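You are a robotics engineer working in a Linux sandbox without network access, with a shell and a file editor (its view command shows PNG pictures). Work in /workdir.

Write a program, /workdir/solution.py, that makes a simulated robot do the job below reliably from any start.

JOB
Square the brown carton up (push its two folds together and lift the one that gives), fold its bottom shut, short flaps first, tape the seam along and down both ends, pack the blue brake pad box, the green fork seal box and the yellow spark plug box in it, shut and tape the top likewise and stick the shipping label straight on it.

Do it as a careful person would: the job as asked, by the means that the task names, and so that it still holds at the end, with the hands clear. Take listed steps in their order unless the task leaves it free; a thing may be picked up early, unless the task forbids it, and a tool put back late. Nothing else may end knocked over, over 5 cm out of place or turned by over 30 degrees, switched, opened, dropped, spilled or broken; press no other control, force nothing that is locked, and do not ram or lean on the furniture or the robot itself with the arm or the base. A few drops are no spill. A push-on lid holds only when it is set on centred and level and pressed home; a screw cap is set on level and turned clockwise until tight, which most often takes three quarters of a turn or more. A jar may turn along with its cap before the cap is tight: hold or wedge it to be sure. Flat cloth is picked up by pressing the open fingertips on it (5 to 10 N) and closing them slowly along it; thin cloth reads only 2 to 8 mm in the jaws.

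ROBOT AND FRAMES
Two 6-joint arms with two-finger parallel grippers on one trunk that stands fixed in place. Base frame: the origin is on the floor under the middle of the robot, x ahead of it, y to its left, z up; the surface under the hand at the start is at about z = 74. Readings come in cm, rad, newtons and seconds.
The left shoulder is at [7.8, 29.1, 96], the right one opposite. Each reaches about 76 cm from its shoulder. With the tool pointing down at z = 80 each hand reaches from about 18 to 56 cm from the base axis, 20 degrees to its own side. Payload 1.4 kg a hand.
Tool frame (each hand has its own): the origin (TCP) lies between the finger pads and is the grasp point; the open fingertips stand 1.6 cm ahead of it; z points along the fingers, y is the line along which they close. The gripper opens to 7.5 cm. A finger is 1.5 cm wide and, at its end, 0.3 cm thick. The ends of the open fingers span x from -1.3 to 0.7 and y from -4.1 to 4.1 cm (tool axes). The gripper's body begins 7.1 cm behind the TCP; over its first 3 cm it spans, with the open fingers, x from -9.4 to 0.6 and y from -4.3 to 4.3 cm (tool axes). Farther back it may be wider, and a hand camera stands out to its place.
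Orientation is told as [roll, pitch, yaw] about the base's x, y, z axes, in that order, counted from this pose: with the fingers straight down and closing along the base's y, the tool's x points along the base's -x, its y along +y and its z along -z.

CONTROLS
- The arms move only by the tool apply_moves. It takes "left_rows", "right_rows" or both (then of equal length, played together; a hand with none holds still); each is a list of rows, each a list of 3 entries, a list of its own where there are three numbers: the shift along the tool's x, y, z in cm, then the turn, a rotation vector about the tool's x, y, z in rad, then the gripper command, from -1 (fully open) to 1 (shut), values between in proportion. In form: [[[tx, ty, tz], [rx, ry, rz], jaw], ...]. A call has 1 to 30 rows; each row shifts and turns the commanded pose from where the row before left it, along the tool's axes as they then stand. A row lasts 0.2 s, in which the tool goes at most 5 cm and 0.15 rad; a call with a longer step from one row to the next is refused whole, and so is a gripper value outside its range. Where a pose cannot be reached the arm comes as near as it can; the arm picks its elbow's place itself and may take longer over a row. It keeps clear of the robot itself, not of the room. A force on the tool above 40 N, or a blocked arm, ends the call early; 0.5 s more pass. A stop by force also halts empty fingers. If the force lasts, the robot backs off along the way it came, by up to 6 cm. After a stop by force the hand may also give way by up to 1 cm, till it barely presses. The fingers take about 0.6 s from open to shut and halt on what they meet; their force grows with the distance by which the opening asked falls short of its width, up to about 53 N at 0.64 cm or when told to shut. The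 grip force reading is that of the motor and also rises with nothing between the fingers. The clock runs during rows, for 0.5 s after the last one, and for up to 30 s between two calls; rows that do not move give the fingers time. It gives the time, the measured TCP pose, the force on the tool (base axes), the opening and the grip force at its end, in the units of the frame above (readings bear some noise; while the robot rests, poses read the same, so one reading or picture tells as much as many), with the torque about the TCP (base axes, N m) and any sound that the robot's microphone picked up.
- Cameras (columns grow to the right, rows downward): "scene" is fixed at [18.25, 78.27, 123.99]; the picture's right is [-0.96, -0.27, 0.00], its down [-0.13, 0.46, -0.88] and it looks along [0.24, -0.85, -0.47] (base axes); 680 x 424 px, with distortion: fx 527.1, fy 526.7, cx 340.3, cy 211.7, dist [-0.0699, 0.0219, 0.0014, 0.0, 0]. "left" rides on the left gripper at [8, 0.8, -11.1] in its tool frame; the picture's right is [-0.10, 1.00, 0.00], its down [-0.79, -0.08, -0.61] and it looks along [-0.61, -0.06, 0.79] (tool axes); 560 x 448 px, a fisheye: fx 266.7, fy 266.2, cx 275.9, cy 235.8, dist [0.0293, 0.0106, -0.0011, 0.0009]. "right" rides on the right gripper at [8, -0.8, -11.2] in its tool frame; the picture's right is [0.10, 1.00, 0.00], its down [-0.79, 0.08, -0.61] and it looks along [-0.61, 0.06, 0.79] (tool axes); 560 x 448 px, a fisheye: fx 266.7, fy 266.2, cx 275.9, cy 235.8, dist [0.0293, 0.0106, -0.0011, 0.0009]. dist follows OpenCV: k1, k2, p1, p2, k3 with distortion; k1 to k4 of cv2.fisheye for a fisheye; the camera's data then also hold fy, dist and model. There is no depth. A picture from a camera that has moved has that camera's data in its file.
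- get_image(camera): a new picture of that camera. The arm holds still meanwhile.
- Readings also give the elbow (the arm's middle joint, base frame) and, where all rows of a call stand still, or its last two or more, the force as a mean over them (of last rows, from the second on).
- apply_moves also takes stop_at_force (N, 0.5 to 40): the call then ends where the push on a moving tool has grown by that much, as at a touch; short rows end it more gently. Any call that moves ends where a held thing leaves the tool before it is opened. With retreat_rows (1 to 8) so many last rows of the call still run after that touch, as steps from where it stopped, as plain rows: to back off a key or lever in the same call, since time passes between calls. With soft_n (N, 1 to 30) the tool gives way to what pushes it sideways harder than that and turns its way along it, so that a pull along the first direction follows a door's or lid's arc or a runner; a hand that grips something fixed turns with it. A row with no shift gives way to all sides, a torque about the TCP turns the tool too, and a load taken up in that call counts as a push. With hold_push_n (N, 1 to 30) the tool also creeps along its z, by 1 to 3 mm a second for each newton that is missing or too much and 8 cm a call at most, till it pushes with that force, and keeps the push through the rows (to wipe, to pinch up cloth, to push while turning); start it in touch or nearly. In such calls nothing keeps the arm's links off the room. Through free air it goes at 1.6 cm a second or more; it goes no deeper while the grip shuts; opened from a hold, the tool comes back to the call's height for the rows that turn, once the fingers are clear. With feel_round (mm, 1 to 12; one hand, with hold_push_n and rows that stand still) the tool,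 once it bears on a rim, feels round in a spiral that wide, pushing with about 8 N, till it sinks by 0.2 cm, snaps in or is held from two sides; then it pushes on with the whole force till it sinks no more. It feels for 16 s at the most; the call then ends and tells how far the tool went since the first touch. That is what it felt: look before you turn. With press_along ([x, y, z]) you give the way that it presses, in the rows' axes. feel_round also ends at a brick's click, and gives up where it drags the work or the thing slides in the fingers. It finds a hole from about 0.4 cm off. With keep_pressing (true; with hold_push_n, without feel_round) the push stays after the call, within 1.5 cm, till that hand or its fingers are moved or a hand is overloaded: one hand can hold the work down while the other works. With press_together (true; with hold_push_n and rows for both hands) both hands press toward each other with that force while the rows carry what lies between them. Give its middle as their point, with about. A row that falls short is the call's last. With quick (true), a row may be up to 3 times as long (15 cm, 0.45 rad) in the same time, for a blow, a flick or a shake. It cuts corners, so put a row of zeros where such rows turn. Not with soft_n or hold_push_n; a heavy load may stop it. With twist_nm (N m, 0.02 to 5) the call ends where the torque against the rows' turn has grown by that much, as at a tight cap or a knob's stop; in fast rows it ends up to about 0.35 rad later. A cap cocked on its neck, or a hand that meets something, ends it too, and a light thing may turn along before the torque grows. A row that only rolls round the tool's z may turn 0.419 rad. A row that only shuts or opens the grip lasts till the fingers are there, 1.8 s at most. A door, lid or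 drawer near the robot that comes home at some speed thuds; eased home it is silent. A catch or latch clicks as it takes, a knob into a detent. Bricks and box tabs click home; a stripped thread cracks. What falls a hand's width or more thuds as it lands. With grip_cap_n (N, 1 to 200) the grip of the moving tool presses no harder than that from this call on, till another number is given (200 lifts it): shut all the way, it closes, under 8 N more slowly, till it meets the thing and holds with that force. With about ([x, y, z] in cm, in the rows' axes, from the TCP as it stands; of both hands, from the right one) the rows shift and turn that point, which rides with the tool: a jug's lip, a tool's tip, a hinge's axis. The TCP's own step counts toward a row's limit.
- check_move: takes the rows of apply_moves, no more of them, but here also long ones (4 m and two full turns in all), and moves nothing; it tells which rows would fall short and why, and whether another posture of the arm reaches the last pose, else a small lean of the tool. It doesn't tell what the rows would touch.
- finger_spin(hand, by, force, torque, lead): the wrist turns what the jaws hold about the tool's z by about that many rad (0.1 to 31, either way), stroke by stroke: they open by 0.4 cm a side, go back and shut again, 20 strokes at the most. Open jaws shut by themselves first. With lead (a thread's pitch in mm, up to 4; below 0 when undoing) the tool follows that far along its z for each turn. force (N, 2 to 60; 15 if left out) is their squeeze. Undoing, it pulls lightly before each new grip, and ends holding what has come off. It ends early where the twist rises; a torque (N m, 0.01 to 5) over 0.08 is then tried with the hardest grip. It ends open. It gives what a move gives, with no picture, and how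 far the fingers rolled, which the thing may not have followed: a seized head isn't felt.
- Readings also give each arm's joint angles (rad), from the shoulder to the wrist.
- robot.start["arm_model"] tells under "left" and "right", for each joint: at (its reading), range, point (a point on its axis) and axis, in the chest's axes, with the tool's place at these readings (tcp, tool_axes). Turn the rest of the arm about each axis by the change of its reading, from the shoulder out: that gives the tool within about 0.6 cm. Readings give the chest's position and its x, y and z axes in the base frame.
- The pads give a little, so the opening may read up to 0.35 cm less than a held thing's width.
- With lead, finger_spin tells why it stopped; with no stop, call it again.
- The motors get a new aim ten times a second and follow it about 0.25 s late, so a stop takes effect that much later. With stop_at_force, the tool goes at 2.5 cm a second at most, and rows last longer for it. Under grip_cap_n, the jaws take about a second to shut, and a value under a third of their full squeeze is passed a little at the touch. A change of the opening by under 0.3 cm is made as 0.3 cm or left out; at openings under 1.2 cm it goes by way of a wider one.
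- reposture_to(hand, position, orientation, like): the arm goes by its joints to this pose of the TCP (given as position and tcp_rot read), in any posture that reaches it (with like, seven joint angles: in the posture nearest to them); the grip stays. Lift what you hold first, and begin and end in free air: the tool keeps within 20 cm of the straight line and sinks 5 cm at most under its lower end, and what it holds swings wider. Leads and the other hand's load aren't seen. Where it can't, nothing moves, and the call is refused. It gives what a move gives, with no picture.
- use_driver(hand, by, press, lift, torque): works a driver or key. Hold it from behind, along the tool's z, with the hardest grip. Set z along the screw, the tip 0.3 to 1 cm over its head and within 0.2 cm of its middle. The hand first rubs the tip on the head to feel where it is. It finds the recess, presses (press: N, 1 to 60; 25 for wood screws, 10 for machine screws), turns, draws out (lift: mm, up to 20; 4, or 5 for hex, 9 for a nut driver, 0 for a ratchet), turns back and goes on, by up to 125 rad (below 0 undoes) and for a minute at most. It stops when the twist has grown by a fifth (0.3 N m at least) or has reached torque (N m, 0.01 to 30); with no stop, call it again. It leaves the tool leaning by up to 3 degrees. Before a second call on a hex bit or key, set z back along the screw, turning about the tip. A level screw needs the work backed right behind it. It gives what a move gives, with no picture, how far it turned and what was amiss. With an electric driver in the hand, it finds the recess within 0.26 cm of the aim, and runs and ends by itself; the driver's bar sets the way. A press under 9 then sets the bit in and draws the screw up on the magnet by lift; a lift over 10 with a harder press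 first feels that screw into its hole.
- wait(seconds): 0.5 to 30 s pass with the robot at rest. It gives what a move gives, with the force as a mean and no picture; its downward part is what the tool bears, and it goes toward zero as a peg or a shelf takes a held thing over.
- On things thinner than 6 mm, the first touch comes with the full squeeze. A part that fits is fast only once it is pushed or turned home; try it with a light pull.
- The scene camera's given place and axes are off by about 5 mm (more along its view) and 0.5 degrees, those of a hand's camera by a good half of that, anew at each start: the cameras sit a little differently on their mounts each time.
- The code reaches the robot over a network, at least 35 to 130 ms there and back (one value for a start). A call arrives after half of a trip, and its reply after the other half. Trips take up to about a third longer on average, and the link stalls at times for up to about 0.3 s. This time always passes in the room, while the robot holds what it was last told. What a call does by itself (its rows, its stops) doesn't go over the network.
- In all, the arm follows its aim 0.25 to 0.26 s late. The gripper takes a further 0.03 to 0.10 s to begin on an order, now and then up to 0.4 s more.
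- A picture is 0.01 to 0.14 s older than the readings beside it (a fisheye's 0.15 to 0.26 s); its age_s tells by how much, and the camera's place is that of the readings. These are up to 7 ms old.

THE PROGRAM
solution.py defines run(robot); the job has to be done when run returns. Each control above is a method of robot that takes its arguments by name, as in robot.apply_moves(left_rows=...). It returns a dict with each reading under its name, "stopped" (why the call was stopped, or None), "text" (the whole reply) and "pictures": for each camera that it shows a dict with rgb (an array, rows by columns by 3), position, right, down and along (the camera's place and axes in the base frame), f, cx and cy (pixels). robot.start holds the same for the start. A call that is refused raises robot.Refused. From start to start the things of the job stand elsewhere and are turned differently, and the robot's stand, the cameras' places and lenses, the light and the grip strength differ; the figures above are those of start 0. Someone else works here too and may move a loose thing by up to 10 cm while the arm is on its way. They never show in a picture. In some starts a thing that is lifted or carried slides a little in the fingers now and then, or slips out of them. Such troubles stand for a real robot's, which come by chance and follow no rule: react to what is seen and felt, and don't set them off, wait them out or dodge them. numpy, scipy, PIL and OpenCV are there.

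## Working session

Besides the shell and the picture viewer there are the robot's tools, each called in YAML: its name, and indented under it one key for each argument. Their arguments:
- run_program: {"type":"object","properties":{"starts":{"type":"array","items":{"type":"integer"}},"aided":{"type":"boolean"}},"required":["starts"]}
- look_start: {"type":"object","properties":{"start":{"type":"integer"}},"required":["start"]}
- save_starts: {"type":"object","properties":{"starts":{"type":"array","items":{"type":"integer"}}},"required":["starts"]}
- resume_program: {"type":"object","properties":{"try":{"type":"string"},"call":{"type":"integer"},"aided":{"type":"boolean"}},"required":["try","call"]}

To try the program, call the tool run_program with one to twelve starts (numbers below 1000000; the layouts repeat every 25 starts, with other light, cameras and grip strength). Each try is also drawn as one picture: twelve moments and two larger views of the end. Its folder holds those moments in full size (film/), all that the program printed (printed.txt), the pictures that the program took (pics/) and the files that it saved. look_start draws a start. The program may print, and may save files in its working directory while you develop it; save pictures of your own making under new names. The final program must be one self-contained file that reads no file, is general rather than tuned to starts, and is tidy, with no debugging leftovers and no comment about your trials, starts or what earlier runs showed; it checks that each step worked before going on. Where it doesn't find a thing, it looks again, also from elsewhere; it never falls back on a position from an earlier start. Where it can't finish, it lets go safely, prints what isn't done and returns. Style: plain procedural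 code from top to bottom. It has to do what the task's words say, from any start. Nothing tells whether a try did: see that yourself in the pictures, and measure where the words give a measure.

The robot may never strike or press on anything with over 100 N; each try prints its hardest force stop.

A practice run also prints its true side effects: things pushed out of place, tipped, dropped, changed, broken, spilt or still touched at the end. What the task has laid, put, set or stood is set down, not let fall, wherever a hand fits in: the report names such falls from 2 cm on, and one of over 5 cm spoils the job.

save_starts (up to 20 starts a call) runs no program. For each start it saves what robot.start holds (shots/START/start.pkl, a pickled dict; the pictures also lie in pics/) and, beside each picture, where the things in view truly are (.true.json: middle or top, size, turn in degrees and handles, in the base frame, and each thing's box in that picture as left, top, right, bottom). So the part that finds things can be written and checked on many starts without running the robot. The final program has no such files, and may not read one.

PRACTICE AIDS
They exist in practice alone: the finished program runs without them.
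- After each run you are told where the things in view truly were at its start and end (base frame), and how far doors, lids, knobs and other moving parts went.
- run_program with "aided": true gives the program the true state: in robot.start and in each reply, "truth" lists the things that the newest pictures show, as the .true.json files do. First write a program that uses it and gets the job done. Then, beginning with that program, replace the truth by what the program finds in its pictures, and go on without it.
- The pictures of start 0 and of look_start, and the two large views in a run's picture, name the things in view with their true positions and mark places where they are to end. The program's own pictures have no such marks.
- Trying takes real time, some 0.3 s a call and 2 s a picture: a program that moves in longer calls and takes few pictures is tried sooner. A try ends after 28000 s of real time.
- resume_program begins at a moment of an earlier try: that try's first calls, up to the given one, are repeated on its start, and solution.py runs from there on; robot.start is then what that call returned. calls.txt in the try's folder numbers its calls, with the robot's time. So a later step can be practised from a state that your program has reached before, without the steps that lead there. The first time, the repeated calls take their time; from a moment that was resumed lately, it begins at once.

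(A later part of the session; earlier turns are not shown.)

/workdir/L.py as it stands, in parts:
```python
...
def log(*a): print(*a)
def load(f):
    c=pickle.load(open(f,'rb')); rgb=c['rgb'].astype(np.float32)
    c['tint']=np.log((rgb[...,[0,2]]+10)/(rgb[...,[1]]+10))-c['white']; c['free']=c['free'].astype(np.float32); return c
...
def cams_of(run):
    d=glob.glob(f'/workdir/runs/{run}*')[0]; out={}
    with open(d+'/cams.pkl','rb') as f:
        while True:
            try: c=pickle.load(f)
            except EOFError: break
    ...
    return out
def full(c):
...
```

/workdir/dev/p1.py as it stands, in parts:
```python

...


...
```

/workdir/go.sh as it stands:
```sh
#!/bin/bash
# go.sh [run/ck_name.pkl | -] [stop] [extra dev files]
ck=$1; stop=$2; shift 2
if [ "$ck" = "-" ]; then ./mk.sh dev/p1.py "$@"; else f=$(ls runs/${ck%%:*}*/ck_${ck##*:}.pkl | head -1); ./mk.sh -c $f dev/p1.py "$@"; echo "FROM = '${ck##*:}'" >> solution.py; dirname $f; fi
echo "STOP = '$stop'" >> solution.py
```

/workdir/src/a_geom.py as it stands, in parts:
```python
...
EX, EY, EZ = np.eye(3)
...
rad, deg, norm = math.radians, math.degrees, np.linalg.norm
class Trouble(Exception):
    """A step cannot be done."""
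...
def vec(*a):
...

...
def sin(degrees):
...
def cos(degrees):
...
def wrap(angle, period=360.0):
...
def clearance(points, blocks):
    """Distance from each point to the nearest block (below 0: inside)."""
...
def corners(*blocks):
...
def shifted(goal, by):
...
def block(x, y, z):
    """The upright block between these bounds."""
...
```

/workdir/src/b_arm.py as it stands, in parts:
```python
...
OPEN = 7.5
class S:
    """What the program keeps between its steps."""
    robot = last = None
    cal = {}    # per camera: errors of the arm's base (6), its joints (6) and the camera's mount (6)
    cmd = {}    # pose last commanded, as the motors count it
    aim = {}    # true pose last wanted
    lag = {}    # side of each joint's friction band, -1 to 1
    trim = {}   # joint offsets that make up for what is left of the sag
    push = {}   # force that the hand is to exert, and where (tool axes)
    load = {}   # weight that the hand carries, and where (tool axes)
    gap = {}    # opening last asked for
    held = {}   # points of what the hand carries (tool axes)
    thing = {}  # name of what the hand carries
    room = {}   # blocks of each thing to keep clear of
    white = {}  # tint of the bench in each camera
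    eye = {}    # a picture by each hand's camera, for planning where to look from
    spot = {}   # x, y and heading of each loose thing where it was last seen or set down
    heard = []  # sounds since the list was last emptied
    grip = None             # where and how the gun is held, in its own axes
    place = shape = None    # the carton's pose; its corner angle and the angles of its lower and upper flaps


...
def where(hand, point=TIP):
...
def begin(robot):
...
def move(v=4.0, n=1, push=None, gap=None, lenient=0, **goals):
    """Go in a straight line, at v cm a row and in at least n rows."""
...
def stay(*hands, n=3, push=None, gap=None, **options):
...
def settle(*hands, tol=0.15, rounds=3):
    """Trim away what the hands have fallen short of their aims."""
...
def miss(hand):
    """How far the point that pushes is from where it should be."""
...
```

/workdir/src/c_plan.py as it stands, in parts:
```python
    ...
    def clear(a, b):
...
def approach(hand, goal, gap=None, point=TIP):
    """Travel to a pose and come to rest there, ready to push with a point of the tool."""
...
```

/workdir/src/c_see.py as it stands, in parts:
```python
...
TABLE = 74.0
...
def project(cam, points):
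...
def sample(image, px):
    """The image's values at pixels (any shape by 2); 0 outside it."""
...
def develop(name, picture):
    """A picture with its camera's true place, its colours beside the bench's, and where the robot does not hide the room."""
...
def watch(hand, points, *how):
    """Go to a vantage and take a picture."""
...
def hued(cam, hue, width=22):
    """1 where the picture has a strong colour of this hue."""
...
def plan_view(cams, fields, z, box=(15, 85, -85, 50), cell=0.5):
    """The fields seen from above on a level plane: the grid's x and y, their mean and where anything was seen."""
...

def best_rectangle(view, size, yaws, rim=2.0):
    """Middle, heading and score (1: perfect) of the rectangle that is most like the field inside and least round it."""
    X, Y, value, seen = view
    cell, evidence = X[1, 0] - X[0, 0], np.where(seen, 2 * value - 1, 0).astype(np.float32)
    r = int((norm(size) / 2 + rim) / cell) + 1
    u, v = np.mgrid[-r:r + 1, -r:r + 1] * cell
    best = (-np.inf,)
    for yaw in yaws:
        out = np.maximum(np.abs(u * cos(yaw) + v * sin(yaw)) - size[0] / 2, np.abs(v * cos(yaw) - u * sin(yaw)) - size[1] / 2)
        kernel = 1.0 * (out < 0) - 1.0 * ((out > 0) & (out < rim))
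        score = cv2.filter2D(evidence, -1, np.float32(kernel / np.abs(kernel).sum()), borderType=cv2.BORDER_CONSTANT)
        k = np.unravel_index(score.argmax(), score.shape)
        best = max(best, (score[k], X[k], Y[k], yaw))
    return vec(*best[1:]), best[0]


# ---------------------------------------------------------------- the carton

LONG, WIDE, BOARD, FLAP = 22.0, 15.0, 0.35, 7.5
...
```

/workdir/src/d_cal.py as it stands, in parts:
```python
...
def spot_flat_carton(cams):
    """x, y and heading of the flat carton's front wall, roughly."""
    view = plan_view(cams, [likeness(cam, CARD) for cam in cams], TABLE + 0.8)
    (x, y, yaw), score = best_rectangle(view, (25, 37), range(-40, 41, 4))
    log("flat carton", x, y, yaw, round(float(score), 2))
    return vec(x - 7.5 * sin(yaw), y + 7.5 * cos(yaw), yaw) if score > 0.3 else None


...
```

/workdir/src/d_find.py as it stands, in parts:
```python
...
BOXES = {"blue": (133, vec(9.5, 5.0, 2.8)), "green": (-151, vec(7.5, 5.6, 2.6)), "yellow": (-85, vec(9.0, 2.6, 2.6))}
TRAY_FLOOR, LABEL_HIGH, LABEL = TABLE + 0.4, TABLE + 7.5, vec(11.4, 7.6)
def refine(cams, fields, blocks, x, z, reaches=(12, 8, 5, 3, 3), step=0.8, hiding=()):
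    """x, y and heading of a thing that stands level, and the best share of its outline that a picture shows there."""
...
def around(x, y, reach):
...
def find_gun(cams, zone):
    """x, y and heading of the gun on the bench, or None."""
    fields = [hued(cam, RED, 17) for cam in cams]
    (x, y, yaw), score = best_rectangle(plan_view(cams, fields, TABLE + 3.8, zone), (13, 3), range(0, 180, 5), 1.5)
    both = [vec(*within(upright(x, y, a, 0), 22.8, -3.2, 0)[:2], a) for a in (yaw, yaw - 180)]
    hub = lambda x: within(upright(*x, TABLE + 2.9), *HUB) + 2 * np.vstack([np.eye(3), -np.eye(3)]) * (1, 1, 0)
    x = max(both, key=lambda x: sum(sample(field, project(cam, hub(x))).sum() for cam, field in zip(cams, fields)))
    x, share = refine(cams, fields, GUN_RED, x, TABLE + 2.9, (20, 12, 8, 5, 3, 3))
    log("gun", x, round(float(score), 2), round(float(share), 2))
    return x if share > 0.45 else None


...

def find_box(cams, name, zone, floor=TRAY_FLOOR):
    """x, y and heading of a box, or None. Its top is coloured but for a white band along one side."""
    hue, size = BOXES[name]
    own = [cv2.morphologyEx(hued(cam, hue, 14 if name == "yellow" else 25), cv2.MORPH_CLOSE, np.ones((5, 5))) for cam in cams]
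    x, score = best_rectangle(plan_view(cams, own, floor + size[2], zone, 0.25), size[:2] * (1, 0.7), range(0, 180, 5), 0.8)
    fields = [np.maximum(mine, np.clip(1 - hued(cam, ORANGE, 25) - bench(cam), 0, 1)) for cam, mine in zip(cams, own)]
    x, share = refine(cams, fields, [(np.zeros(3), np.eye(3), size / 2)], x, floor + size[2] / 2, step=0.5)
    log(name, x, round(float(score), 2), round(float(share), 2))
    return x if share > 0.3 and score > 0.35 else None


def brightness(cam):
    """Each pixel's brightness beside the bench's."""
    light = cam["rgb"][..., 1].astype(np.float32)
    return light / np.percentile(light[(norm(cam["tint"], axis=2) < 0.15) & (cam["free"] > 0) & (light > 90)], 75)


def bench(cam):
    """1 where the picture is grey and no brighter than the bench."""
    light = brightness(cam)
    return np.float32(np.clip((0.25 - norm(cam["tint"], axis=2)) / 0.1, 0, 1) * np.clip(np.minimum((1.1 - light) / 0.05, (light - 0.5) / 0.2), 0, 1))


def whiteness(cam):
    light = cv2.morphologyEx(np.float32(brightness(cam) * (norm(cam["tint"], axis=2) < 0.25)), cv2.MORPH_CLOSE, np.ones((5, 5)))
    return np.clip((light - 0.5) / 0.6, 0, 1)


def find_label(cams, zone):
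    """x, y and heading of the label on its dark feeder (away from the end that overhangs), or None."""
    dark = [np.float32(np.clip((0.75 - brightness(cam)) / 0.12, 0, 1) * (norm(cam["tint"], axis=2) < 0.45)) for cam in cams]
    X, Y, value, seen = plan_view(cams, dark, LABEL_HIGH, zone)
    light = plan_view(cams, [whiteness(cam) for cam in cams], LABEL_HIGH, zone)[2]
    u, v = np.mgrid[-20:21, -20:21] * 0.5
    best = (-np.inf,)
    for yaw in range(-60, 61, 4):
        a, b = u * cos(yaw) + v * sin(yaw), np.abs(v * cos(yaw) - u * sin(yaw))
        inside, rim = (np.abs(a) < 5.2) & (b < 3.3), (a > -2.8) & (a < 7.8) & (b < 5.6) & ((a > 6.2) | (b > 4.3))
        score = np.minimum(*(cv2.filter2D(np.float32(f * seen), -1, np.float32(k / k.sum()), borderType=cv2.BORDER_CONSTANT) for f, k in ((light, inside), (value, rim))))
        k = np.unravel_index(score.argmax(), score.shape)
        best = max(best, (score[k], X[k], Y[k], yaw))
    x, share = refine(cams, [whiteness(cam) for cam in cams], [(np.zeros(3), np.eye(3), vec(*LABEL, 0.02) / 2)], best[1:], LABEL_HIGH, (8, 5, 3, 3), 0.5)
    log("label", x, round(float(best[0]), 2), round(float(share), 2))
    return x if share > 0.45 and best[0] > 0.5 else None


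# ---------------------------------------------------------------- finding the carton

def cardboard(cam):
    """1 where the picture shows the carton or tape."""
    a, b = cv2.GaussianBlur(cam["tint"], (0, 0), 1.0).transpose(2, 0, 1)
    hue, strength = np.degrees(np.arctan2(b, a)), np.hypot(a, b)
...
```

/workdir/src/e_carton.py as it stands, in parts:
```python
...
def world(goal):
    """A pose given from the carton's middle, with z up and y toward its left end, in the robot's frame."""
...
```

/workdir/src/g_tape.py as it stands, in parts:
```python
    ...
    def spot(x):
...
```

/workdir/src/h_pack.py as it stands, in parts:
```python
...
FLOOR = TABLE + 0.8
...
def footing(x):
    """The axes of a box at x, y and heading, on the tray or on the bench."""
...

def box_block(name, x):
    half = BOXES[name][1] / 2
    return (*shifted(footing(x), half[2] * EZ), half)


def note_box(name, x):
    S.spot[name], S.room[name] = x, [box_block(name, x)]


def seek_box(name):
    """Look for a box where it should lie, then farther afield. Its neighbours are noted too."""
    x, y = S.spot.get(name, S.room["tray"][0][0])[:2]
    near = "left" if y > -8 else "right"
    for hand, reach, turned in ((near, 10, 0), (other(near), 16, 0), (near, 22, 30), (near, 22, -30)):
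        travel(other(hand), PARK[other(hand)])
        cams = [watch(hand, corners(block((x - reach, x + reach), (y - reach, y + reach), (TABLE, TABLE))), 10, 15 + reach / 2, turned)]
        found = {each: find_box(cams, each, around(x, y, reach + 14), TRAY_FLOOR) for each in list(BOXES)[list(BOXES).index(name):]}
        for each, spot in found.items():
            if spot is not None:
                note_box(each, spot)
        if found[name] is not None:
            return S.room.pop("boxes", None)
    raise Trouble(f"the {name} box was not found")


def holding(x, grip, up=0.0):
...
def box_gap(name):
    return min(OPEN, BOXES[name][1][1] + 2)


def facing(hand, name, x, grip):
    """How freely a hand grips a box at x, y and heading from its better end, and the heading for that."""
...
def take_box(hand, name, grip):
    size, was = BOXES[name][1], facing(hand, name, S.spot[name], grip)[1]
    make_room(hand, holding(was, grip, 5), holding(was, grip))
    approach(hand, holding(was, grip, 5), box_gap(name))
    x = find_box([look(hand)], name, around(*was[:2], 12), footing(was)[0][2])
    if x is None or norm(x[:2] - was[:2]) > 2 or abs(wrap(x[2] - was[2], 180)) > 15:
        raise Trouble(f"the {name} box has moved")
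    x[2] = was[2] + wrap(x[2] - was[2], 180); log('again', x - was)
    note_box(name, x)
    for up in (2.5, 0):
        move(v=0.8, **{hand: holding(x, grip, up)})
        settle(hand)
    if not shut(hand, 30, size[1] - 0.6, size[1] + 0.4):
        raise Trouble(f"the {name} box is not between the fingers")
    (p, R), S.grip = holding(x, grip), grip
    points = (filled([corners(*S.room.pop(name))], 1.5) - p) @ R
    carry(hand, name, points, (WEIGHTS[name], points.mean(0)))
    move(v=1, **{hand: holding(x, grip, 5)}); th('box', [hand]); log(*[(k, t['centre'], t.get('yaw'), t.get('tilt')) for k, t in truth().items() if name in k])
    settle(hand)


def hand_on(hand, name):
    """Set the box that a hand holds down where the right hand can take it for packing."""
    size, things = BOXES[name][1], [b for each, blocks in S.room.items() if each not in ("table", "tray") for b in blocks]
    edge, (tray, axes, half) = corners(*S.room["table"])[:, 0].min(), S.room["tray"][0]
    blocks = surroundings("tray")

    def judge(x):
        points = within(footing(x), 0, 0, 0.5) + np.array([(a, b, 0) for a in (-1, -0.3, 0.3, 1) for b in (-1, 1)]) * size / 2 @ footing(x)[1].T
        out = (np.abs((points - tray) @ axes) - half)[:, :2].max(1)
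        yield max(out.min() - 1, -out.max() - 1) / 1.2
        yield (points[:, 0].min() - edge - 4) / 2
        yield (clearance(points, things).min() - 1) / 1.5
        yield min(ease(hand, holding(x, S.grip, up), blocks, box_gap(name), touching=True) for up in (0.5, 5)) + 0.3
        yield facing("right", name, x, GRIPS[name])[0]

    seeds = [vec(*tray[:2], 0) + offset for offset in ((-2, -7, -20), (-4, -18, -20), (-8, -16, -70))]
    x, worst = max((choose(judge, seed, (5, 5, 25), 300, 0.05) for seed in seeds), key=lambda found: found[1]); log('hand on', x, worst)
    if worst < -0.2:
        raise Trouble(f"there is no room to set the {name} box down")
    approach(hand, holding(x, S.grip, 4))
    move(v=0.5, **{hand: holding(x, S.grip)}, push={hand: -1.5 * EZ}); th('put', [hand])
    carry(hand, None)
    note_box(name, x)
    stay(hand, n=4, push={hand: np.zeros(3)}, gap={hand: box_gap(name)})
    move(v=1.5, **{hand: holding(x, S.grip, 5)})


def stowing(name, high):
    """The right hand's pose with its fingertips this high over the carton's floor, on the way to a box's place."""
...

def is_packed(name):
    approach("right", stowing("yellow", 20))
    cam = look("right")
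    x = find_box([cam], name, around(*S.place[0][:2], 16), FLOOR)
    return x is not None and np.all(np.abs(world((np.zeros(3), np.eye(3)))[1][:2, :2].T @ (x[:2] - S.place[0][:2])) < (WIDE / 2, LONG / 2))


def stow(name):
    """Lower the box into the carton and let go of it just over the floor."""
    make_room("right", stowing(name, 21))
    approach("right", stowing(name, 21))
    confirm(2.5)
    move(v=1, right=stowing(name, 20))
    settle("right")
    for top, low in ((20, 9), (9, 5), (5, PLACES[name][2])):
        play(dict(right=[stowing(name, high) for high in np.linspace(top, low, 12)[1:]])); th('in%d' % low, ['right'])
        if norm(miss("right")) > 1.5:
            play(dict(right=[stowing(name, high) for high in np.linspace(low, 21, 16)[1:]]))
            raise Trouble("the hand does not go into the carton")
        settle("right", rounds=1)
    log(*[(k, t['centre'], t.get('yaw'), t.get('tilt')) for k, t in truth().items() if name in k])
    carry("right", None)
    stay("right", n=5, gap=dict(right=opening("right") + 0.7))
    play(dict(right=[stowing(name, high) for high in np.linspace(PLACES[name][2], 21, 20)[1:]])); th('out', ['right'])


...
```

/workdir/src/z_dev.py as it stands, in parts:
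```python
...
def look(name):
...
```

View /workdir/v/a.png

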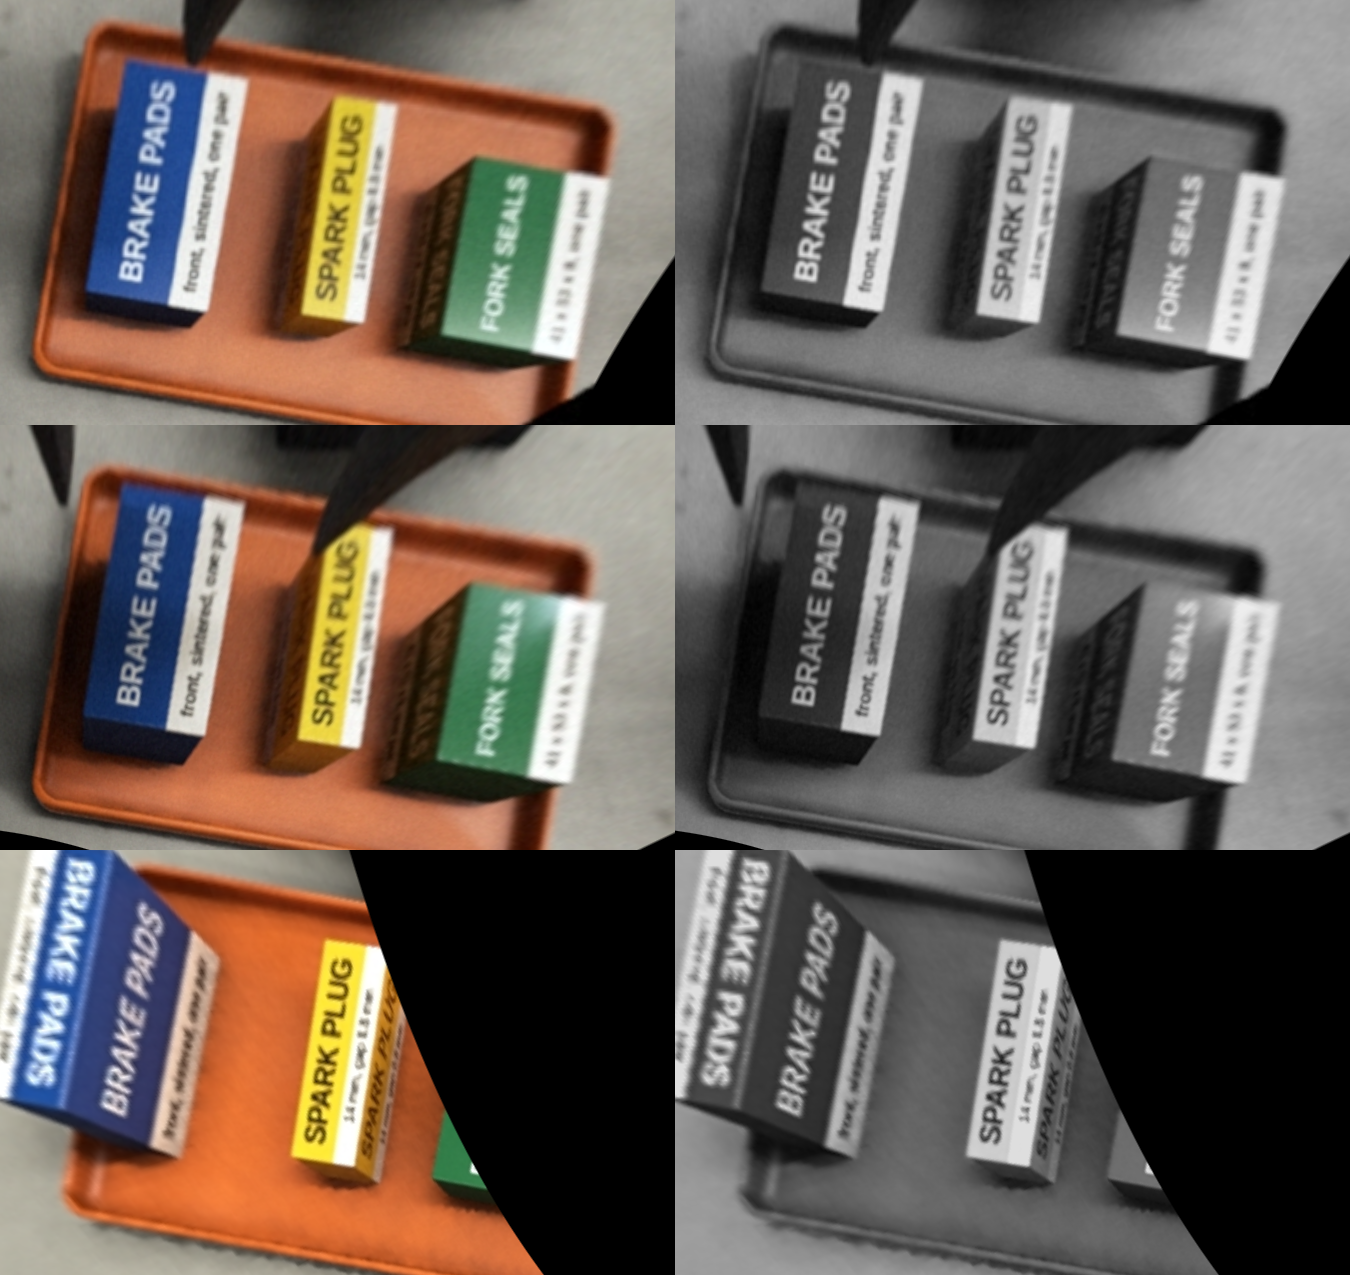

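```bash
cd /workdir; python3 - <<'E'
import re
p='src/c_see.py'; s=open(p).read()
a=s.index('def best_rectangle'); b=s.index('# ---------------------------------------------------------------- the carton')
s=s[:a]+'''def rectangle(a, b, size, rim):
    """1 inside a rectangle, -1 in a rim round it and 0 beyond."""
    out = np.maximum(np.abs(a) - size[0] / 2, np.abs(b) - size[1] / 2)
    return 1.0 * (out < 0) - 1.0 * ((out > 0) & (out < rim))


def best_match(views, pattern, radius, yaws):
    """x, y and heading at which plan views are most like a pattern, and the score (1: perfect).
    pattern(a, b) tells for each view where its field should be full (1) and empty (-1)."""
    X, Y = views[0][:2]
    cell, evidence = X[1, 0] - X[0, 0], [np.float32(np.where(seen, 2 * value - 1, 0)) for _, _, value, seen in views]
    r = int(radius / cell) + 1
    u, v = np.mgrid[-r:r + 1, -r:r + 1] * cell
    best = (-np.inf,)
    for yaw in yaws:
        kernels = pattern(u * cos(yaw) + v * sin(yaw), v * cos(yaw) - u * sin(yaw))
        scores = [cv2.filter2D(e, -1, np.float32(k / np.abs(k).sum()), borderType=cv2.BORDER_CONSTANT) for e, k in zip(evidence, kernels)]
        score = (np.min(scores, axis=0) + np.mean(scores, axis=0)) / 2
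        k = np.unravel_index(score.argmax(), score.shape)
        best = max(best, (score[k], X[k], Y[k], yaw))
    return vec(*best[1:]), best[0]


'''+s[b:]
open(p,'w').write(s)
p='src/d_cal.py'; s=open(p).read()
s=s.replace("best_rectangle(view, (25, 37), range(-40, 41, 4))","best_match([view], lambda a, b: [rectangle(a, b, (25, 37), 2)], 25, range(-40, 41, 4))")
open(p,'w').write(s)
p='src/d_find.py'; s=open(p).read()
s=s.replace("best_rectangle(plan_view(cams, fields, TABLE + 3.8, zone), (13, 3), range(0, 180, 5), 1.5)","best_match([plan_view(cams, fields, TABLE + 3.8, zone)], lambda a, b: [rectangle(a, b, (13, 3), 1.5)], 9, range(0, 180, 5))")
a=s.index('def find_box'); b=s.index('# ---------------------------------------------------------------- finding the carton')
s=s[:a]+'''def brightness(cam):
    """Each pixel's brightness beside the bench's."""
    light = cam["rgb"][..., 1].astype(np.float32)
    return light / np.percentile(light[(norm(cam["tint"], axis=2) < 0.15) & (cam["free"] > 0) & (light > 90)], 75)


def unlettered(field):
    return cv2.morphologyEx(np.float32(field), cv2.MORPH_CLOSE, np.ones((5, 5)))


def whiteness(cam):
    return np.clip((unlettered(brightness(cam) * (norm(cam["tint"], axis=2) < 0.25)) - 0.5) / 0.6, 0, 1)


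def paint(cam, name):
    return unlettered(hued(cam, BOXES[name][0], 14 if name == "yellow" else 25))


def find_box(cam, name, zone, floor=TRAY_FLOOR):
    """x, y and heading of a box and its sizes as it lies, or None. A third of its top is a white band."""
    own = paint(cam, name)
    white, found = whiteness(cam) * (1 - own), []
    for size in (BOXES[name][1], BOXES[name][1][[0, 2, 1]]):
        views = [plan_view([cam], [field], floor + size[2], zone, 0.25) for field in (own, white)]
        pattern = lambda a, b: [rectangle(a, b - size[1] * middle, size[:2] * (1, part), 0.6) for middle, part in ((1 / 6, 2 / 3), (-1 / 3, 1 / 3))]
        found.append((*best_match(views, pattern, 6, range(0, 360, 5)), size))
    x, score, size = max(found, key=lambda f: f[1])
    x, share = refine([cam], [white], [(-size[1] / 3 * EY, np.eye(3), size * (1 / 2, 1 / 6, 0.004))], x, floor + size[2], (7, 4, 3, 3), 0.4)
    log(name, x, size[1], [round(float(f[1]), 2) for f in found], round(float(share), 2))
    return (x, size) if share > 0.35 and score > 0.4 else None


def find_label(cams, zone):
    """x, y and heading of the label on its dark feeder (away from the end that overhangs), or None."""
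    dark = [np.float32(np.clip((0.75 - brightness(cam)) / 0.12, 0, 1) * (norm(cam["tint"], axis=2) < 0.45)) for cam in cams]
    white = [whiteness(cam) for cam in cams]
    pattern = lambda a, b: [rectangle(a, b, (10.4, 6.6), 0), 1.0 * (rectangle(a, b, (12.4, 8.6), 1.4) < 0) * (a > -2.8)]
    x, score = best_match([plan_view(cams, fields, LABEL_HIGH, zone) for fields in (white, dark)], pattern, 10, range(-60, 61, 4))
    x, share = refine(cams, white, [(np.zeros(3), np.eye(3), vec(*LABEL, 0.02) / 2)], x, LABEL_HIGH, (8, 5, 3, 3), 0.5)
    log("label", x, round(float(score), 2), round(float(share), 2))
    return x if share > 0.45 and score > 0.2 else None


'''+s[b:]
open(p,'w').write(s)
E
cat > /tmp/v3.py <<'E'
exec(open('/workdir/L.py').read())
import time
C=cams_of('090')
for k,c in C.items():
    c=full(c)
    for name in BOXES:
        t=[v for kk,v in c['truth'].items() if name in kk]
        if t:
            t=t[0]; t0=time.time(); print(k,t['centre'],t['yaw'],t['tilt'],end='  -> '); r=find_box(c,name,around(*t['centre'][:2],14))
    print(time.time()-t0)
E
python3 /tmp/v3.py
```

```text
533 [46.6, 25.2, 75.8] -9.0 0  -> blue [ 46.57  24.34 350.19] 5.0 [0.85, 0.47] 1.0
533 [43.9, 10.5, 75.7] -10.0 0  -> green [ 43.8    9.89 348.58] 5.6 [0.63, 0.44] 0.76
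533 [45.8, 17.7, 75.7] -8.0 0  -> yellow [ 45.8   16.94 351.23] 2.6 [0.85, 0.85] 1.0
0.27703428268432617
536 [46.6, 25.2, 75.8] -9.0 0  -> blue [ 46.59  24.44 350.5 ] 5.0 [0.84, 0.45] 0.96
536 [43.9, 10.5, 75.7] -10.0 0  -> green [ 43.8   10.04 349.81] 5.6 [0.6, 0.33] 0.62
536 [45.8, 17.7, 75.7] -8.0 0  -> yellow [ 45.54  17.13 351.51] 2.6 [0.75, 0.75] 1.0
0.2550013065338135
552 [47.3, 27.4, 76.9] -10.0 90  -> blue [ 46.3   26.9  169.24] 2.8 [0.37, 0.69] 0.92
552 [44.0, 11.1, 75.7] -10.0 0  -> green [ 43.9   10.62 348.52] 5.6 [0.61, 0.43] 0.74
552 [45.9, 18.3, 75.7] -8.0 0  -> yellow [ 45.64  17.73 351.23] 2.6 [0.83, 0.83] 1.0
0.2584371566772461
556 [47.3, 27.4, 76.9] -10.0 90  -> blue [ 48.3  28.9 168.8] 5.0 [0.49, 0.44] 0.38
556 [44.0, 11.1, 75.7] -10.0 0  -> green [ 44.24  20.31 169.07] 2.6 [0.13, 0.18] 0.97
556 [45.9, 18.3, 75.7] -8.0 0  -> yellow [ 45.65  17.53 351.05] 2.6 [0.81, 0.81] 1.0
0.25973010063171387
562 [47.3, 27.4, 76.9] -10.0 90  -> blue [ 46.29  26.83 169.39] 2.8 [0.31, 0.6] 0.58
562 [44.0, 11.1, 75.7] -10.0 0  -> green [ 43.93  10.71 348.85] 5.6 [0.59, 0.33] 0.46
562 [45.9, 18.3, 75.7] -8.0 0  -> yellow [ 45.89  17.76 351.32] 2.6 [0.85, 0.85] 1.0
0.2768380641937256
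```

```bash
cd /workdir; ls shots | tr '\n' ' '; ls runs/*/cams.pkl | tr '\n' ' '; cat src/d_cal.py; cat dry.py | head -120
```

```text
0 1 10 11 12 13 14 15 16 17 18 19 2 20 21 22 23 24 3 4 5 6 7 8 9 runs/068_start1/cams.pkl runs/069_start1/cams.pkl runs/071_start1/cams.pkl runs/072_start1/cams.pkl runs/073_start1/cams.pkl runs/074_start1/cams.pkl runs/075_start1/cams.pkl runs/078_start1/cams.pkl runs/079_start1/cams.pkl runs/080_start1/cams.pkl runs/083_start1/cams.pkl runs/084_start1/cams.pkl runs/086_start1/cams.pkl runs/087_start1/cams.pkl runs/088_start1/cams.pkl runs/089_start1/cams.pkl runs/090_start1/cams.pkl 

# ---------------------------------------------------------------- calibration

ARM_SPREAD = np.r_[[0.8] * 3, [0.3] * 3, [2.5] * 6, [0.25] * 3, [0.35] * 3]


def spot_flat_carton(cams):
    """x, y and heading of the flat carton's front wall, roughly."""
    view = plan_view(cams, [likeness(cam, CARD) for cam in cams], TABLE + 0.8)
    (x, y, yaw), score = best_match([view], lambda a, b: [rectangle(a, b, (25, 37), 2)], 25, range(-40, 41, 4))
    log("flat carton", x, y, yaw, round(float(score), 2))
    return vec(x - 7.5 * sin(yaw), y + 7.5 * cos(yaw), yaw) if score > 0.3 else None


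def survey_poses(hand, cam, flat, count):
    """Tool poses, as unlike each other as can be, from which the hand's camera sees the whole flat carton."""
    rng = np.random.default_rng(0)
    middle, R = lying(*flat, 2)
    rim = middle + np.array([(a * 12.6, b * 18.5, 0) for a in (-1, 0, 1) for b in (-1, -0.5, 0, 0.5, 1) if max(abs(a), abs(b)) == 1]) @ R.T
    options = []
    for _ in range(2500):
        goal = (vec(rng.uniform(26, middle[0] + 10), middle[1] + rng.uniform(-22, 22), rng.uniform(89, 103)),
                tool(rng.uniform(-60, 45) if hand == "left" else rng.uniform(-45, 60), rng.uniform(-10, 50), rng.uniform(-70, 70), rng.uniform(-40, 40)))
        q, margin = solve(hand, goal)
        if margin > 0.2 and q[2] < 2.4 and sample(cam["free"], project(placed(cam, S.cal[hand], goal), rim)).mean() > 0.8:
            options.append((q * (2, 2, 2, 1, 1, 0.6), goal))
    if len(options) < count:
        raise Trouble("the carton cannot be seen from within reach")
    chosen = [0]
    while len(chosen) < count:
        chosen.append(int(np.argmax([min(norm(q - options[k][0]) for k in chosen) for q, _ in options])))
    order, q = [], solve(hand, S.aim[hand])[0] * (2, 2, 2, 1, 1, 0.6)
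    while chosen:
        k = min(chosen, key=lambda k: norm(options[k][0] - q))
        chosen.remove(k)
        q = options[k][0]
        order.append(options[k][1])
    return order


def fit_cameras(cams, flat):
    """Fit the carton's place and the errors of the cameras and of the arms that bear them. Gives the place and the shares met."""
    names = sorted({cam["name"] for cam in cams})
    fields = [likeness(cam, CARD) for cam in cams]
    free = {name: np.arange(12 * (name == "scene"), 18) for name in names}
    ends = np.cumsum([3] + [len(free[name]) for name in names])

    def cal(x, name):
        full, k = np.zeros(18), names.index(name)
        full[free[name]] = x[ends[k]:ends[k + 1]]
        return full

    def build(x):
        return panels(lying(*x[:3], 2), 2), [placed(cam, cal(x, cam["name"])) for cam in cams]

    prior = np.concatenate([flat] + [np.zeros(6) if name == "scene" else np.r_[0, 0, 0, 0, -1.0, np.zeros(13)] for name in names])
    spread = np.concatenate([(5, 5, 5)] + [np.full(6, 0.55) if name == "scene" else ARM_SPREAD for name in names])
    x = np.concatenate([flat] + [S.cal[name][free[name]] for name in names])
    x, shares = fit(build, x, prior, spread, fields, (40, 40, 25, 15, 8, 5, 3, 3), step=1.5)
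    log("calibration", x[:3], shares)
    return x[:3], {name: cal(x, name) for name in names}, shares


def calibrate():
    """Learn where the hands truly are from views of the flat carton. Gives the carton's place."""
    first = [develop(name, S.last["pictures"][name]) for name in HANDS]
    for cam in first:
        learn_eye(cam)
    flat = spot_flat_carton(first + [develop("scene", S.last["pictures"]["scene"])])
    for attempt in range(3):
        swing(**PARK)
        if flat is None or attempt:
            flat = spot_flat_carton([look(name) for name in S.cal])
        if flat is None:
            continue
        cams = [look("scene")]
        for hand, cam in zip(HANDS, first):
            for goal in survey_poses(hand, cam, flat, 10):
                swing(**{hand: goal})
                stay(hand)
                cams.append(look(hand))
            swing(**{hand: PARK[hand]})
        flat, cal, shares = fit_cameras(cams, flat)
        if np.sum(shares[1:] < 0.6) <= 1:
            for name in cal:
                q = solve(name, S.aim[name])[0] if name in HANDS else None
                S.cal[name] = cal[name]
                if name in HANDS:
                    S.aim[name] = calibrated(name, q, cal[name])
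            return flat
    raise Trouble("the flat carton was not found")
"""dry.py [start]: run solution.py on an ideal kinematic stand-in, to catch typos and reach errors"""
import re, time, sys, pickle, json, runpy, os, base64, numpy as np, traceback
from scipy.spatial.transform import Rotation
DIR = os.environ.get('DRY', '/tmp/dry'); os.makedirs(DIR, exist_ok=True)
G = {}
exec(compile(open('/workdir/solution.py').read(), '/workdir/solution.py', 'exec'), G)
class Robot:
    class Refused(Exception): pass
    def __init__(s, k):
        s.start = pickle.load(open(f'/workdir/shots/{k % 25}/start.pkl', 'rb'))
        T = {}
        for c in ('scene', 'left', 'right'):
            for t in json.load(open(f'/workdir/shots/{k % 25}/pics/000_{c}.true.json'))['things']: T[t['name']] = t
        s.start['truth'] = list(T.values())
        s.r = {k: v for k, v in s.start.items() if k != 'pictures'}
        s.P = {h: G['reading'](h, s.r) for h in ('left', 'right')}
        s.P0 = dict(s.P)
        if 'CHECKPOINT' in G:
            s.P = dict(pickle.loads(base64.b64decode(G['CHECKPOINT']))[1]['cmd'])
            for h in s.P: s.put(h); s.start.update(s.r)
        s.n = 0
    def put(s, h):
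        p, R = s.P[h]
        s.r[h + '_position'], s.r[h + '_tcp_rot'] = p, Rotation.from_matrix(R @ G['DOWN']).as_euler('xyz')
    def apply_moves(s, left_rows=None, right_rows=None, **k):
        s.n += 1
        for h, rows in (('left', left_rows), ('right', right_rows)):
            if rows is None: continue
            assert 1 <= len(rows) <= 30
            p, R = s.P[h]
            for t, w, j in rows:
                assert np.linalg.norm(t) <= 5 and np.linalg.norm(w) <= 0.15 and -1 <= j <= 1, (t, w, j)
                p, R = p + R @ np.array(t), R @ Rotation.from_rotvec(w).as_matrix()
            s.P[h] = p, R; s.put(h)
            if not (j > 0.999 and S.thing.get(h)): s.r[h + '_finger_gap'] = (1 - j) * 3.75
        s.r['time'] += 0.5 + 0.2 * len(left_rows or right_rows)
        s.r['text'] = ''
        return dict(s.r)
    def wait(s, seconds): return dict(s.r)
    def get_image(s, camera):
        return dict(pictures={camera: s.start['pictures'][camera]})
S = G['S']; vec = G['vec']
def fake_calibrate():
    for h in ('left', 'right'): G['learn_eye'](G['develop'](h, S.last['pictures'][h]))
    G['swing'](**G['PARK']); T = G['truth'](); c = T.get('brown carton') or T['left top flap']
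    return np.array([*c['centre'][:2], 0.0]) - (0 if 'size' in c else np.array([8.5, 3.5, 0]))
G['calibrate'] = fake_calibrate
def named(n): return [t for k, t in G['truth']().items() if k.startswith(n)][0]
def f_box(cams, n, *a, **k): return S.spot[n] if n in S.spot else vec(*named(n)['centre'][:2], named(n)['yaw'] % 180)
def f_tray(*a): y = named('yellow'); return vec(*y['centre'][:2], 74.7), G['rot'](G['EZ'], y['yaw'] + 89), vec(12, 8, 0.7)
def f_gun(cams, z): return S.spot['gun'] if 'gun' in S.spot else vec(S.place[0][0] + 17, S.place[0][1] + 7.5 - 44, -8)
G.update(find_box=f_box, find_tray=f_tray, find_gun=f_gun, find_label=lambda *a: vec(*named('shipping')['centre'][:2], named('shipping')['yaw'] + 90),
         find_carton=lambda cams, place, shape, *a: (place, shape, 1.0), refine=lambda cams, f, b, x, *a, **k: (x, 1.0), keep=lambda *a: 0, hued=lambda *a: 0,
         look=lambda n: None, th=lambda *a: 0, shut=lambda h, f, a, b: G['stay'](h, gap={h: 0}) or S.last.update({h + '_finger_gap': (a + b) / 2}) or S.robot.r.r.update({h + '_finger_gap': (a + b) / 2}) or True)
if os.path.exists('/workdir/dry_more.py'): exec(open('/workdir/dry_more.py').read())
_pose = G['pose']
G['pose'] = lambda h: G['S'].aim.get(h) or _pose(h)
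os.chdir(DIR)
for k in (sys.argv[1:] or ['0']):
    if os.path.exists('log.txt'): os.remove('log.txt')
    r = Robot(int(k)); [d.clear() for d in (S.aim, S.room, S.spot)]; t0 = time.time()
    try:
        G['run'](r); print(k, 'ok', r.n, 'cpu %.0f' % (time.time() - t0), [l.strip() for l in open('log.txt') if l.startswith('TROUBLE') or l.startswith('decide') and float(l.split()[-1]) < 0.45 or l.startswith('plan') and float(re.search(r' (-?[.\d]+) ', l).group(1)) < 0.45])
    except Exception as e:
        tb = traceback.extract_tb(e.__traceback__)
        print(k, 'FAIL', repr(e), [t.name + ':%d' % t.lineno for t in tb[2:]], flush=True)
        os.system('grep -B2 -m1 -e REACH -e TROUBLE log.txt | cut -c1-150')
```

```bash
cd /workdir; cat > /tmp/v4.py <<'E'
exec(open('/workdir/L.py').read())
class R: pass
out=[]
def log(*a): out.append(a)
for k in range(25):
    r=R(); r.start=pickle.load(open(f'shots/{k}/start.pkl','rb')); S.white.clear(); begin(r)
    line_=f'{k:2d}'
    for cn in ('left',):
        c=develop(cn,r.start['pictures'][cn]); T=json.load(open(f'shots/{k}/pics/000_{cn}.true.json'))['things']
        for name in BOXES:
            t=[v for v in T if v['name'].startswith(name)]
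            if t and sample(c['free'],project(c,vec(*t[0]['centre'])))[0]>0.9:
                t=t[0]; out.clear(); res=find_box(c,name,around(*t['centre'][:2],14)); a=out[0]
                line_+=f" | {name[0]} {(a[1][:2]-t['centre'][:2]).round(1)} {wrap(a[1][2]-t['yaw'],180):.0f} {a[3]} {a[4]}{'' if res else ' NO'}"
    print(line_)
E
python3 /tmp/v4.py
```

```text
 0 | b [ 1.2 -0.3] 0 [0.66, 0.39] 1.0 | g [ 1.3 -0.5] -1 [0.83, 0.45] 0.9 | y [ 1.8 -0.3] -0 [0.79, 0.79] 1.0
 1 | g [-3.2  0.2] -1 [0.55, 0.39] 0.55 | y [-3.  -0.3] -1 [0.68, 0.68] 1.0
 2 | b [-0.4 -1.3] -4 [0.79, 0.49] 0.89 | g [-0.8 -1.5] -4 [0.62, 0.32] 1.0 | y [-0.7 -1.4] -5 [0.57, 0.57] 1.0
 3 | b [ 3.6 -2.6] -0 [0.63, 0.35] 0.94 | y [ 2.5 -2. ] 0 [0.53, 0.53] 0.98
 4 | b [-0.3  1.3] -1 [0.42, 0.24] 0.82 | g [-0.3  1.8] -0 [0.81, 0.47] 1.0 | y [-0.3  1.8] -2 [0.7, 0.7] 1.0
 5 | b [ 0.5 -0.1] -4 [0.83, 0.49] 1.0 | g [-0.4  0.1] -3 [0.8, 0.43] 1.0 | y [-0.3 -0.1] -4 [0.76, 0.76] 1.0
 6 | b [1.  0.5] 4 [0.68, 0.38] 1.0 | g [2.1 0.2] 7 [0.48, 0.32] 0.48 | y [1.2 0.8] 11 [0.43, 0.43] 0.69
 7 | g [ 1.9 -2.3] 3 [0.5, 0.36] 0.52 | y [ 1.  -1.9] 2 [0.49, 0.49] 1.0
 8 | b [ 0.4 -0.3] 2 [0.53, 0.38] 0.99 | g [-0.2 -0.5] 2 [0.78, 0.46] 1.0 | y [ 0.2 -0.2] 2 [0.86, 0.86] 1.0
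 9 | b [1.8 0.8] -4 [0.71, 0.51] 0.9 | g [2.1 0.8] -5 [0.54, 0.38] 0.5 | y [1.8 0.8] -4 [0.54, 0.54] 0.87
10 | b [-0.1  1.2] -3 [0.85, 0.58] 1.0 | g [-0.5  2.3] -3 [0.65, 0.39] 0.84 | y [-0.5  1.6] -3 [0.68, 0.68] 1.0
11 | b [ 1.3 -0.1] 1 [0.73, 0.49] 0.82 | g [ 1.9 -0.2] -0 [0.61, 0.39] 0.86 | y [ 1.8 -0.1] 1 [0.54, 0.54] 0.89
12 | b [ 0.8 -0.7] -1 [0.71, 0.54] 0.95 | g [ 1. -1.] -1 [0.56, 0.43] 0.5 | y [ 0.8 -0.8] -1 [0.6, 0.6] 1.0
13 | b [-0.2  0.8] -3 [0.77, 0.53] 1.0 | g [-0.9  2. ] -1 [0.52, 0.36] 0.5 | y [-0.5  1.3] -3 [0.67, 0.67] 1.0
14 | g [ 1.  -0.9] 3 [0.44, 0.33] 0.52 | y [ 0.5 -0.9] -2 [0.5, 0.5] 0.98
15 | b [-0.3  0.2] 2 [0.68, 0.5] 1.0 | g [0.3 0.1] 3 [0.46, 0.34] 0.95 | y [0.2 0.2] 3 [0.8, 0.8] 1.0
16 | b [ 1.7 -1.7] -2 [0.71, 0.49] 0.92 | g [ 2.1 -2.7] -3 [0.54, 0.36] 0.85 | y [ 2.8 -2.2] -4 [0.54, 0.54] 0.98
17 | b [0.3 2. ] 3 [0.54, 0.39] 0.91 | g [0.8 1. ] 4 [0.82, 0.51] 1.0 | y [0.5 2. ] 3 [0.77, 0.77] 0.98
18 | b [-0.2  0.6] -0 [0.66, 0.54] 0.99 | g [-0.4  0.4] 0 [0.7, 0.53] 1.0 | y [-0.2  0.4] 0 [0.85, 0.85] 1.0
19 | b [-0.5  1.2] -1 [0.55, 0.41] 1.0 | g [-0.3  0.5] 0 [0.78, 0.45] 1.0 | y [-0.5  1. ] -1 [0.73, 0.73] 1.0
20 | b [-2.1  2.4] -1 [0.79, 0.56] 1.0 | g [-1.4  1.6] 1 [0.4, 0.3] 1.0 | y [-2.  2.] -0 [0.78, 0.78] 1.0
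21 | b [ 2.3 -0.3] 4 [0.79, 0.44] 0.95 | g [-4.   2.8] 13 [0.15, 0.2] 0.0 NO | y [2.2 0.5] 5 [0.59, 0.59] 1.0
22 | b [-0.9  0.5] -1 [0.79, 0.52] 1.0 | g [-0.   0.5] -1 [0.65, 0.44] 1.0 | y [-0.5  0.5] -1 [0.85, 0.85] 1.0
23 | b [-0.4  0.3] -2 [0.78, 0.51] 1.0 | g [0.3 0.6] -2 [0.61, 0.33] 1.0 | y [-0.5  0.5] -2 [0.76, 0.76] 0.99
24 | b [ 0.5 -0.2] -2 [0.83, 0.52] 1.0 | g [-0.  -0.3] -2 [0.86, 0.56] 1.0 | y [ 0.2 -0.2] -2 [0.78, 0.78] 1.0
```

```bash
cd /workdir; python3 - <<'E'
p='src/b_arm.py'; s=open(p).read()
s=s.replace('''    heard = []  #''','''    size = {}   # length, width and height of each box as it lies
    heard = []  #''')
open(p,'w').write(s)
p='src/h_pack.py'; s=open(p).read()
s=s.replace('''def box_block(name, x):
    half = BOXES[name][1] / 2
    return (*shifted(footing(x), half[2] * EZ), half)


def note_box(name, x):
    S.spot[name], S.room[name] = x, [box_block(name, x)]
''','''def note_box(name, x, size):
    S.spot[name], S.size[name], S.room[name] = x, size, [(*shifted(footing(x), size[2] / 2 * EZ), size / 2)]
''')
s=s.replace('''        cams = [watch(hand, corners(block((x - reach, x + reach), (y - reach, y + reach), (TABLE, TABLE))), 10, 15 + reach / 2, turned)]
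        found = {each: find_box(cams, each, around(x, y, reach + 14), TRAY_FLOOR) for''','''        cam = watch(hand, corners(block((x - reach, x + reach), (y - reach, y + reach), (TABLE, TABLE))), 10, 15 + reach / 2, turned)
        found = {each: find_box(cam, each, around(x, y, reach + 14)) for''')
s=s.replace("note_box(each, spot)","note_box(each, *spot)")
s=s.replace("min(OPEN, BOXES[name][1][1] + 2)","min(OPEN, S.size[name][1] + 2.2)")
s=s.replace('''    size, was = BOXES[name][1], facing(hand, name, S.spot[name], grip)[1]''','''    was = facing(hand, name, S.spot[name], grip)[1]''')
s=s.replace('''    x = find_box([look(hand)], name, around(*was[:2], 12), footing(was)[0][2])
    if x is None or''','''    x, size = find_box(look(hand), name, around(*was[:2], 12), footing(was)[0][2]) or (None, None)
    if x is None or size[1] != S.size[name][1] or''')
s=s.replace('''    note_box(name, x)
    for up in (2.5, 0):
        move(v=0.8, **{hand: holding(x, grip, up)})
        settle(hand)
''','''    note_box(name, x, size)
    for up in (size[2] - 0.4, 0):
        move(v=0.8, **{hand: holding(x, grip, up)})
        if miss(hand)[2] > 0.9:
            raise Trouble(f"a finger has come down on the {name} box")
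        settle(hand)
''')
s=s.replace("    size, things = BOXES[name][1], [b","    size, things = S.size[name], [b")
s=s.replace('''    note_box(name, x)
    stay(hand, n=4''','''    note_box(name, x, size)
    stay(hand, n=4''')
a=s.index('def is_packed'); b=s.index('def stow(')
s=s[:a]+'''def is_packed(name):
    """Does the carton's floor show the box's colour?"""
    approach("right", stowing("yellow", 21))
    cam = look("right")
    X, Y, value, _ = plan_view([cam], [paint(cam, name)], FLOOR + 2.6, around(*S.place[0][:2], 14))
    inside = clearance(np.column_stack([X.ravel(), Y.ravel(), np.full(X.size, TABLE)]), [(*world((np.zeros(3), np.eye(3))), vec(WIDE / 2, LONG / 2, 20))]) < 0
    log("packed", name, value.ravel()[inside].sum() / 4)
    return value.ravel()[inside].sum() / 4 > 6


'''+s[b:]
open(p,'w').write(s)
E
sed -n 1,40p src/e_carton.py; cat mk.sh
```

```text
# ---------------------------------------------------------------- squaring the carton and turning it over

FAR, LEFT, NEAR, RIGHT = range(4)
STAND = (np.zeros(3), np.column_stack([EZ, EY, -EX]))
TOP = 5.3
STRAIGHT, SHUT = (0, 0, 0, 0), (90, 90, 90, 90)


def world(goal):
    """A pose given from the carton's middle, with z up and y toward its left end, in the robot's frame."""
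    G = rot(EZ, heading(S.place[1][:, 1]) - 90)
    return S.place[0] + G @ goal[0], G @ goal[1]


def way(*direction):
    return world((np.zeros(3), np.eye(3)))[1] @ vec(*direction)


def square_up():
    """Push the two folds together, lift the right one as it gives, and bend the walls on past square so that they stay so."""
    survey(squares=range(2, 136, 12))
    if 74 < S.shape[0] < 106:
        return
    start = max(2.0, S.shape[0])
    lean = lambda: WIDE * vec(0, -cos(S.shape[0]), sin(S.shape[0]))
    base = lambda: (S.place[0] - S.place[1] @ lean() / 2 - BOARD * EZ, S.place[1])
    on = lambda point, R, tip: at(within(base(), *point), base()[1] @ R, tip)
    fixed = surroundings("carton", "table")

    near = np.interp(norm(within(base(), 0, -26, 0)[:2] - (6, -30)), (45, 50), (2.5, 4))

    def left_pose(x, y=11.2, up=0.0):
        R = tool(0, x[0], 0, -x[1])
        low = (TIP + (0.8, 0.3, 0), TIP + (-0.8, 0.3, 0), TIP + (0.8, -0.3, 0))
        return on((-near, y, up - min((R @ (p - low[2]))[2] for p in low)), R, low[2])

    def right_pose(x, angle, out=0.0, up=0.0):
        return on((-near, -11.1 - out - WIDE * cos(angle), 0.45 + up + WIDE * sin(angle)), tool(0, x[0], 0, 30), vec(0.6, 0.95, 1.6))
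#!/bin/bash
# mk.sh [-c checkpoint.pkl] files...
ck=""; if [ "$1" = "-c" ]; then ck=$2; shift 2; fi
cat src/[a-y]_*.py src/z_dev.py > solution.py
if [ -n "$ck" ]; then echo "CHECKPOINT = '$(base64 -w0 $ck)'" >> solution.py; python3 -c "import pickle;print('resume at call',pickle.load(open('$ck','rb'))[0])"; fi
cat "$@" >> solution.py; python3 -m py_compile solution.py
```

```bash
cd /workdir; ./go.sh 086:upright yellow
```

```text
resume at call 529
runs/086_start1
```

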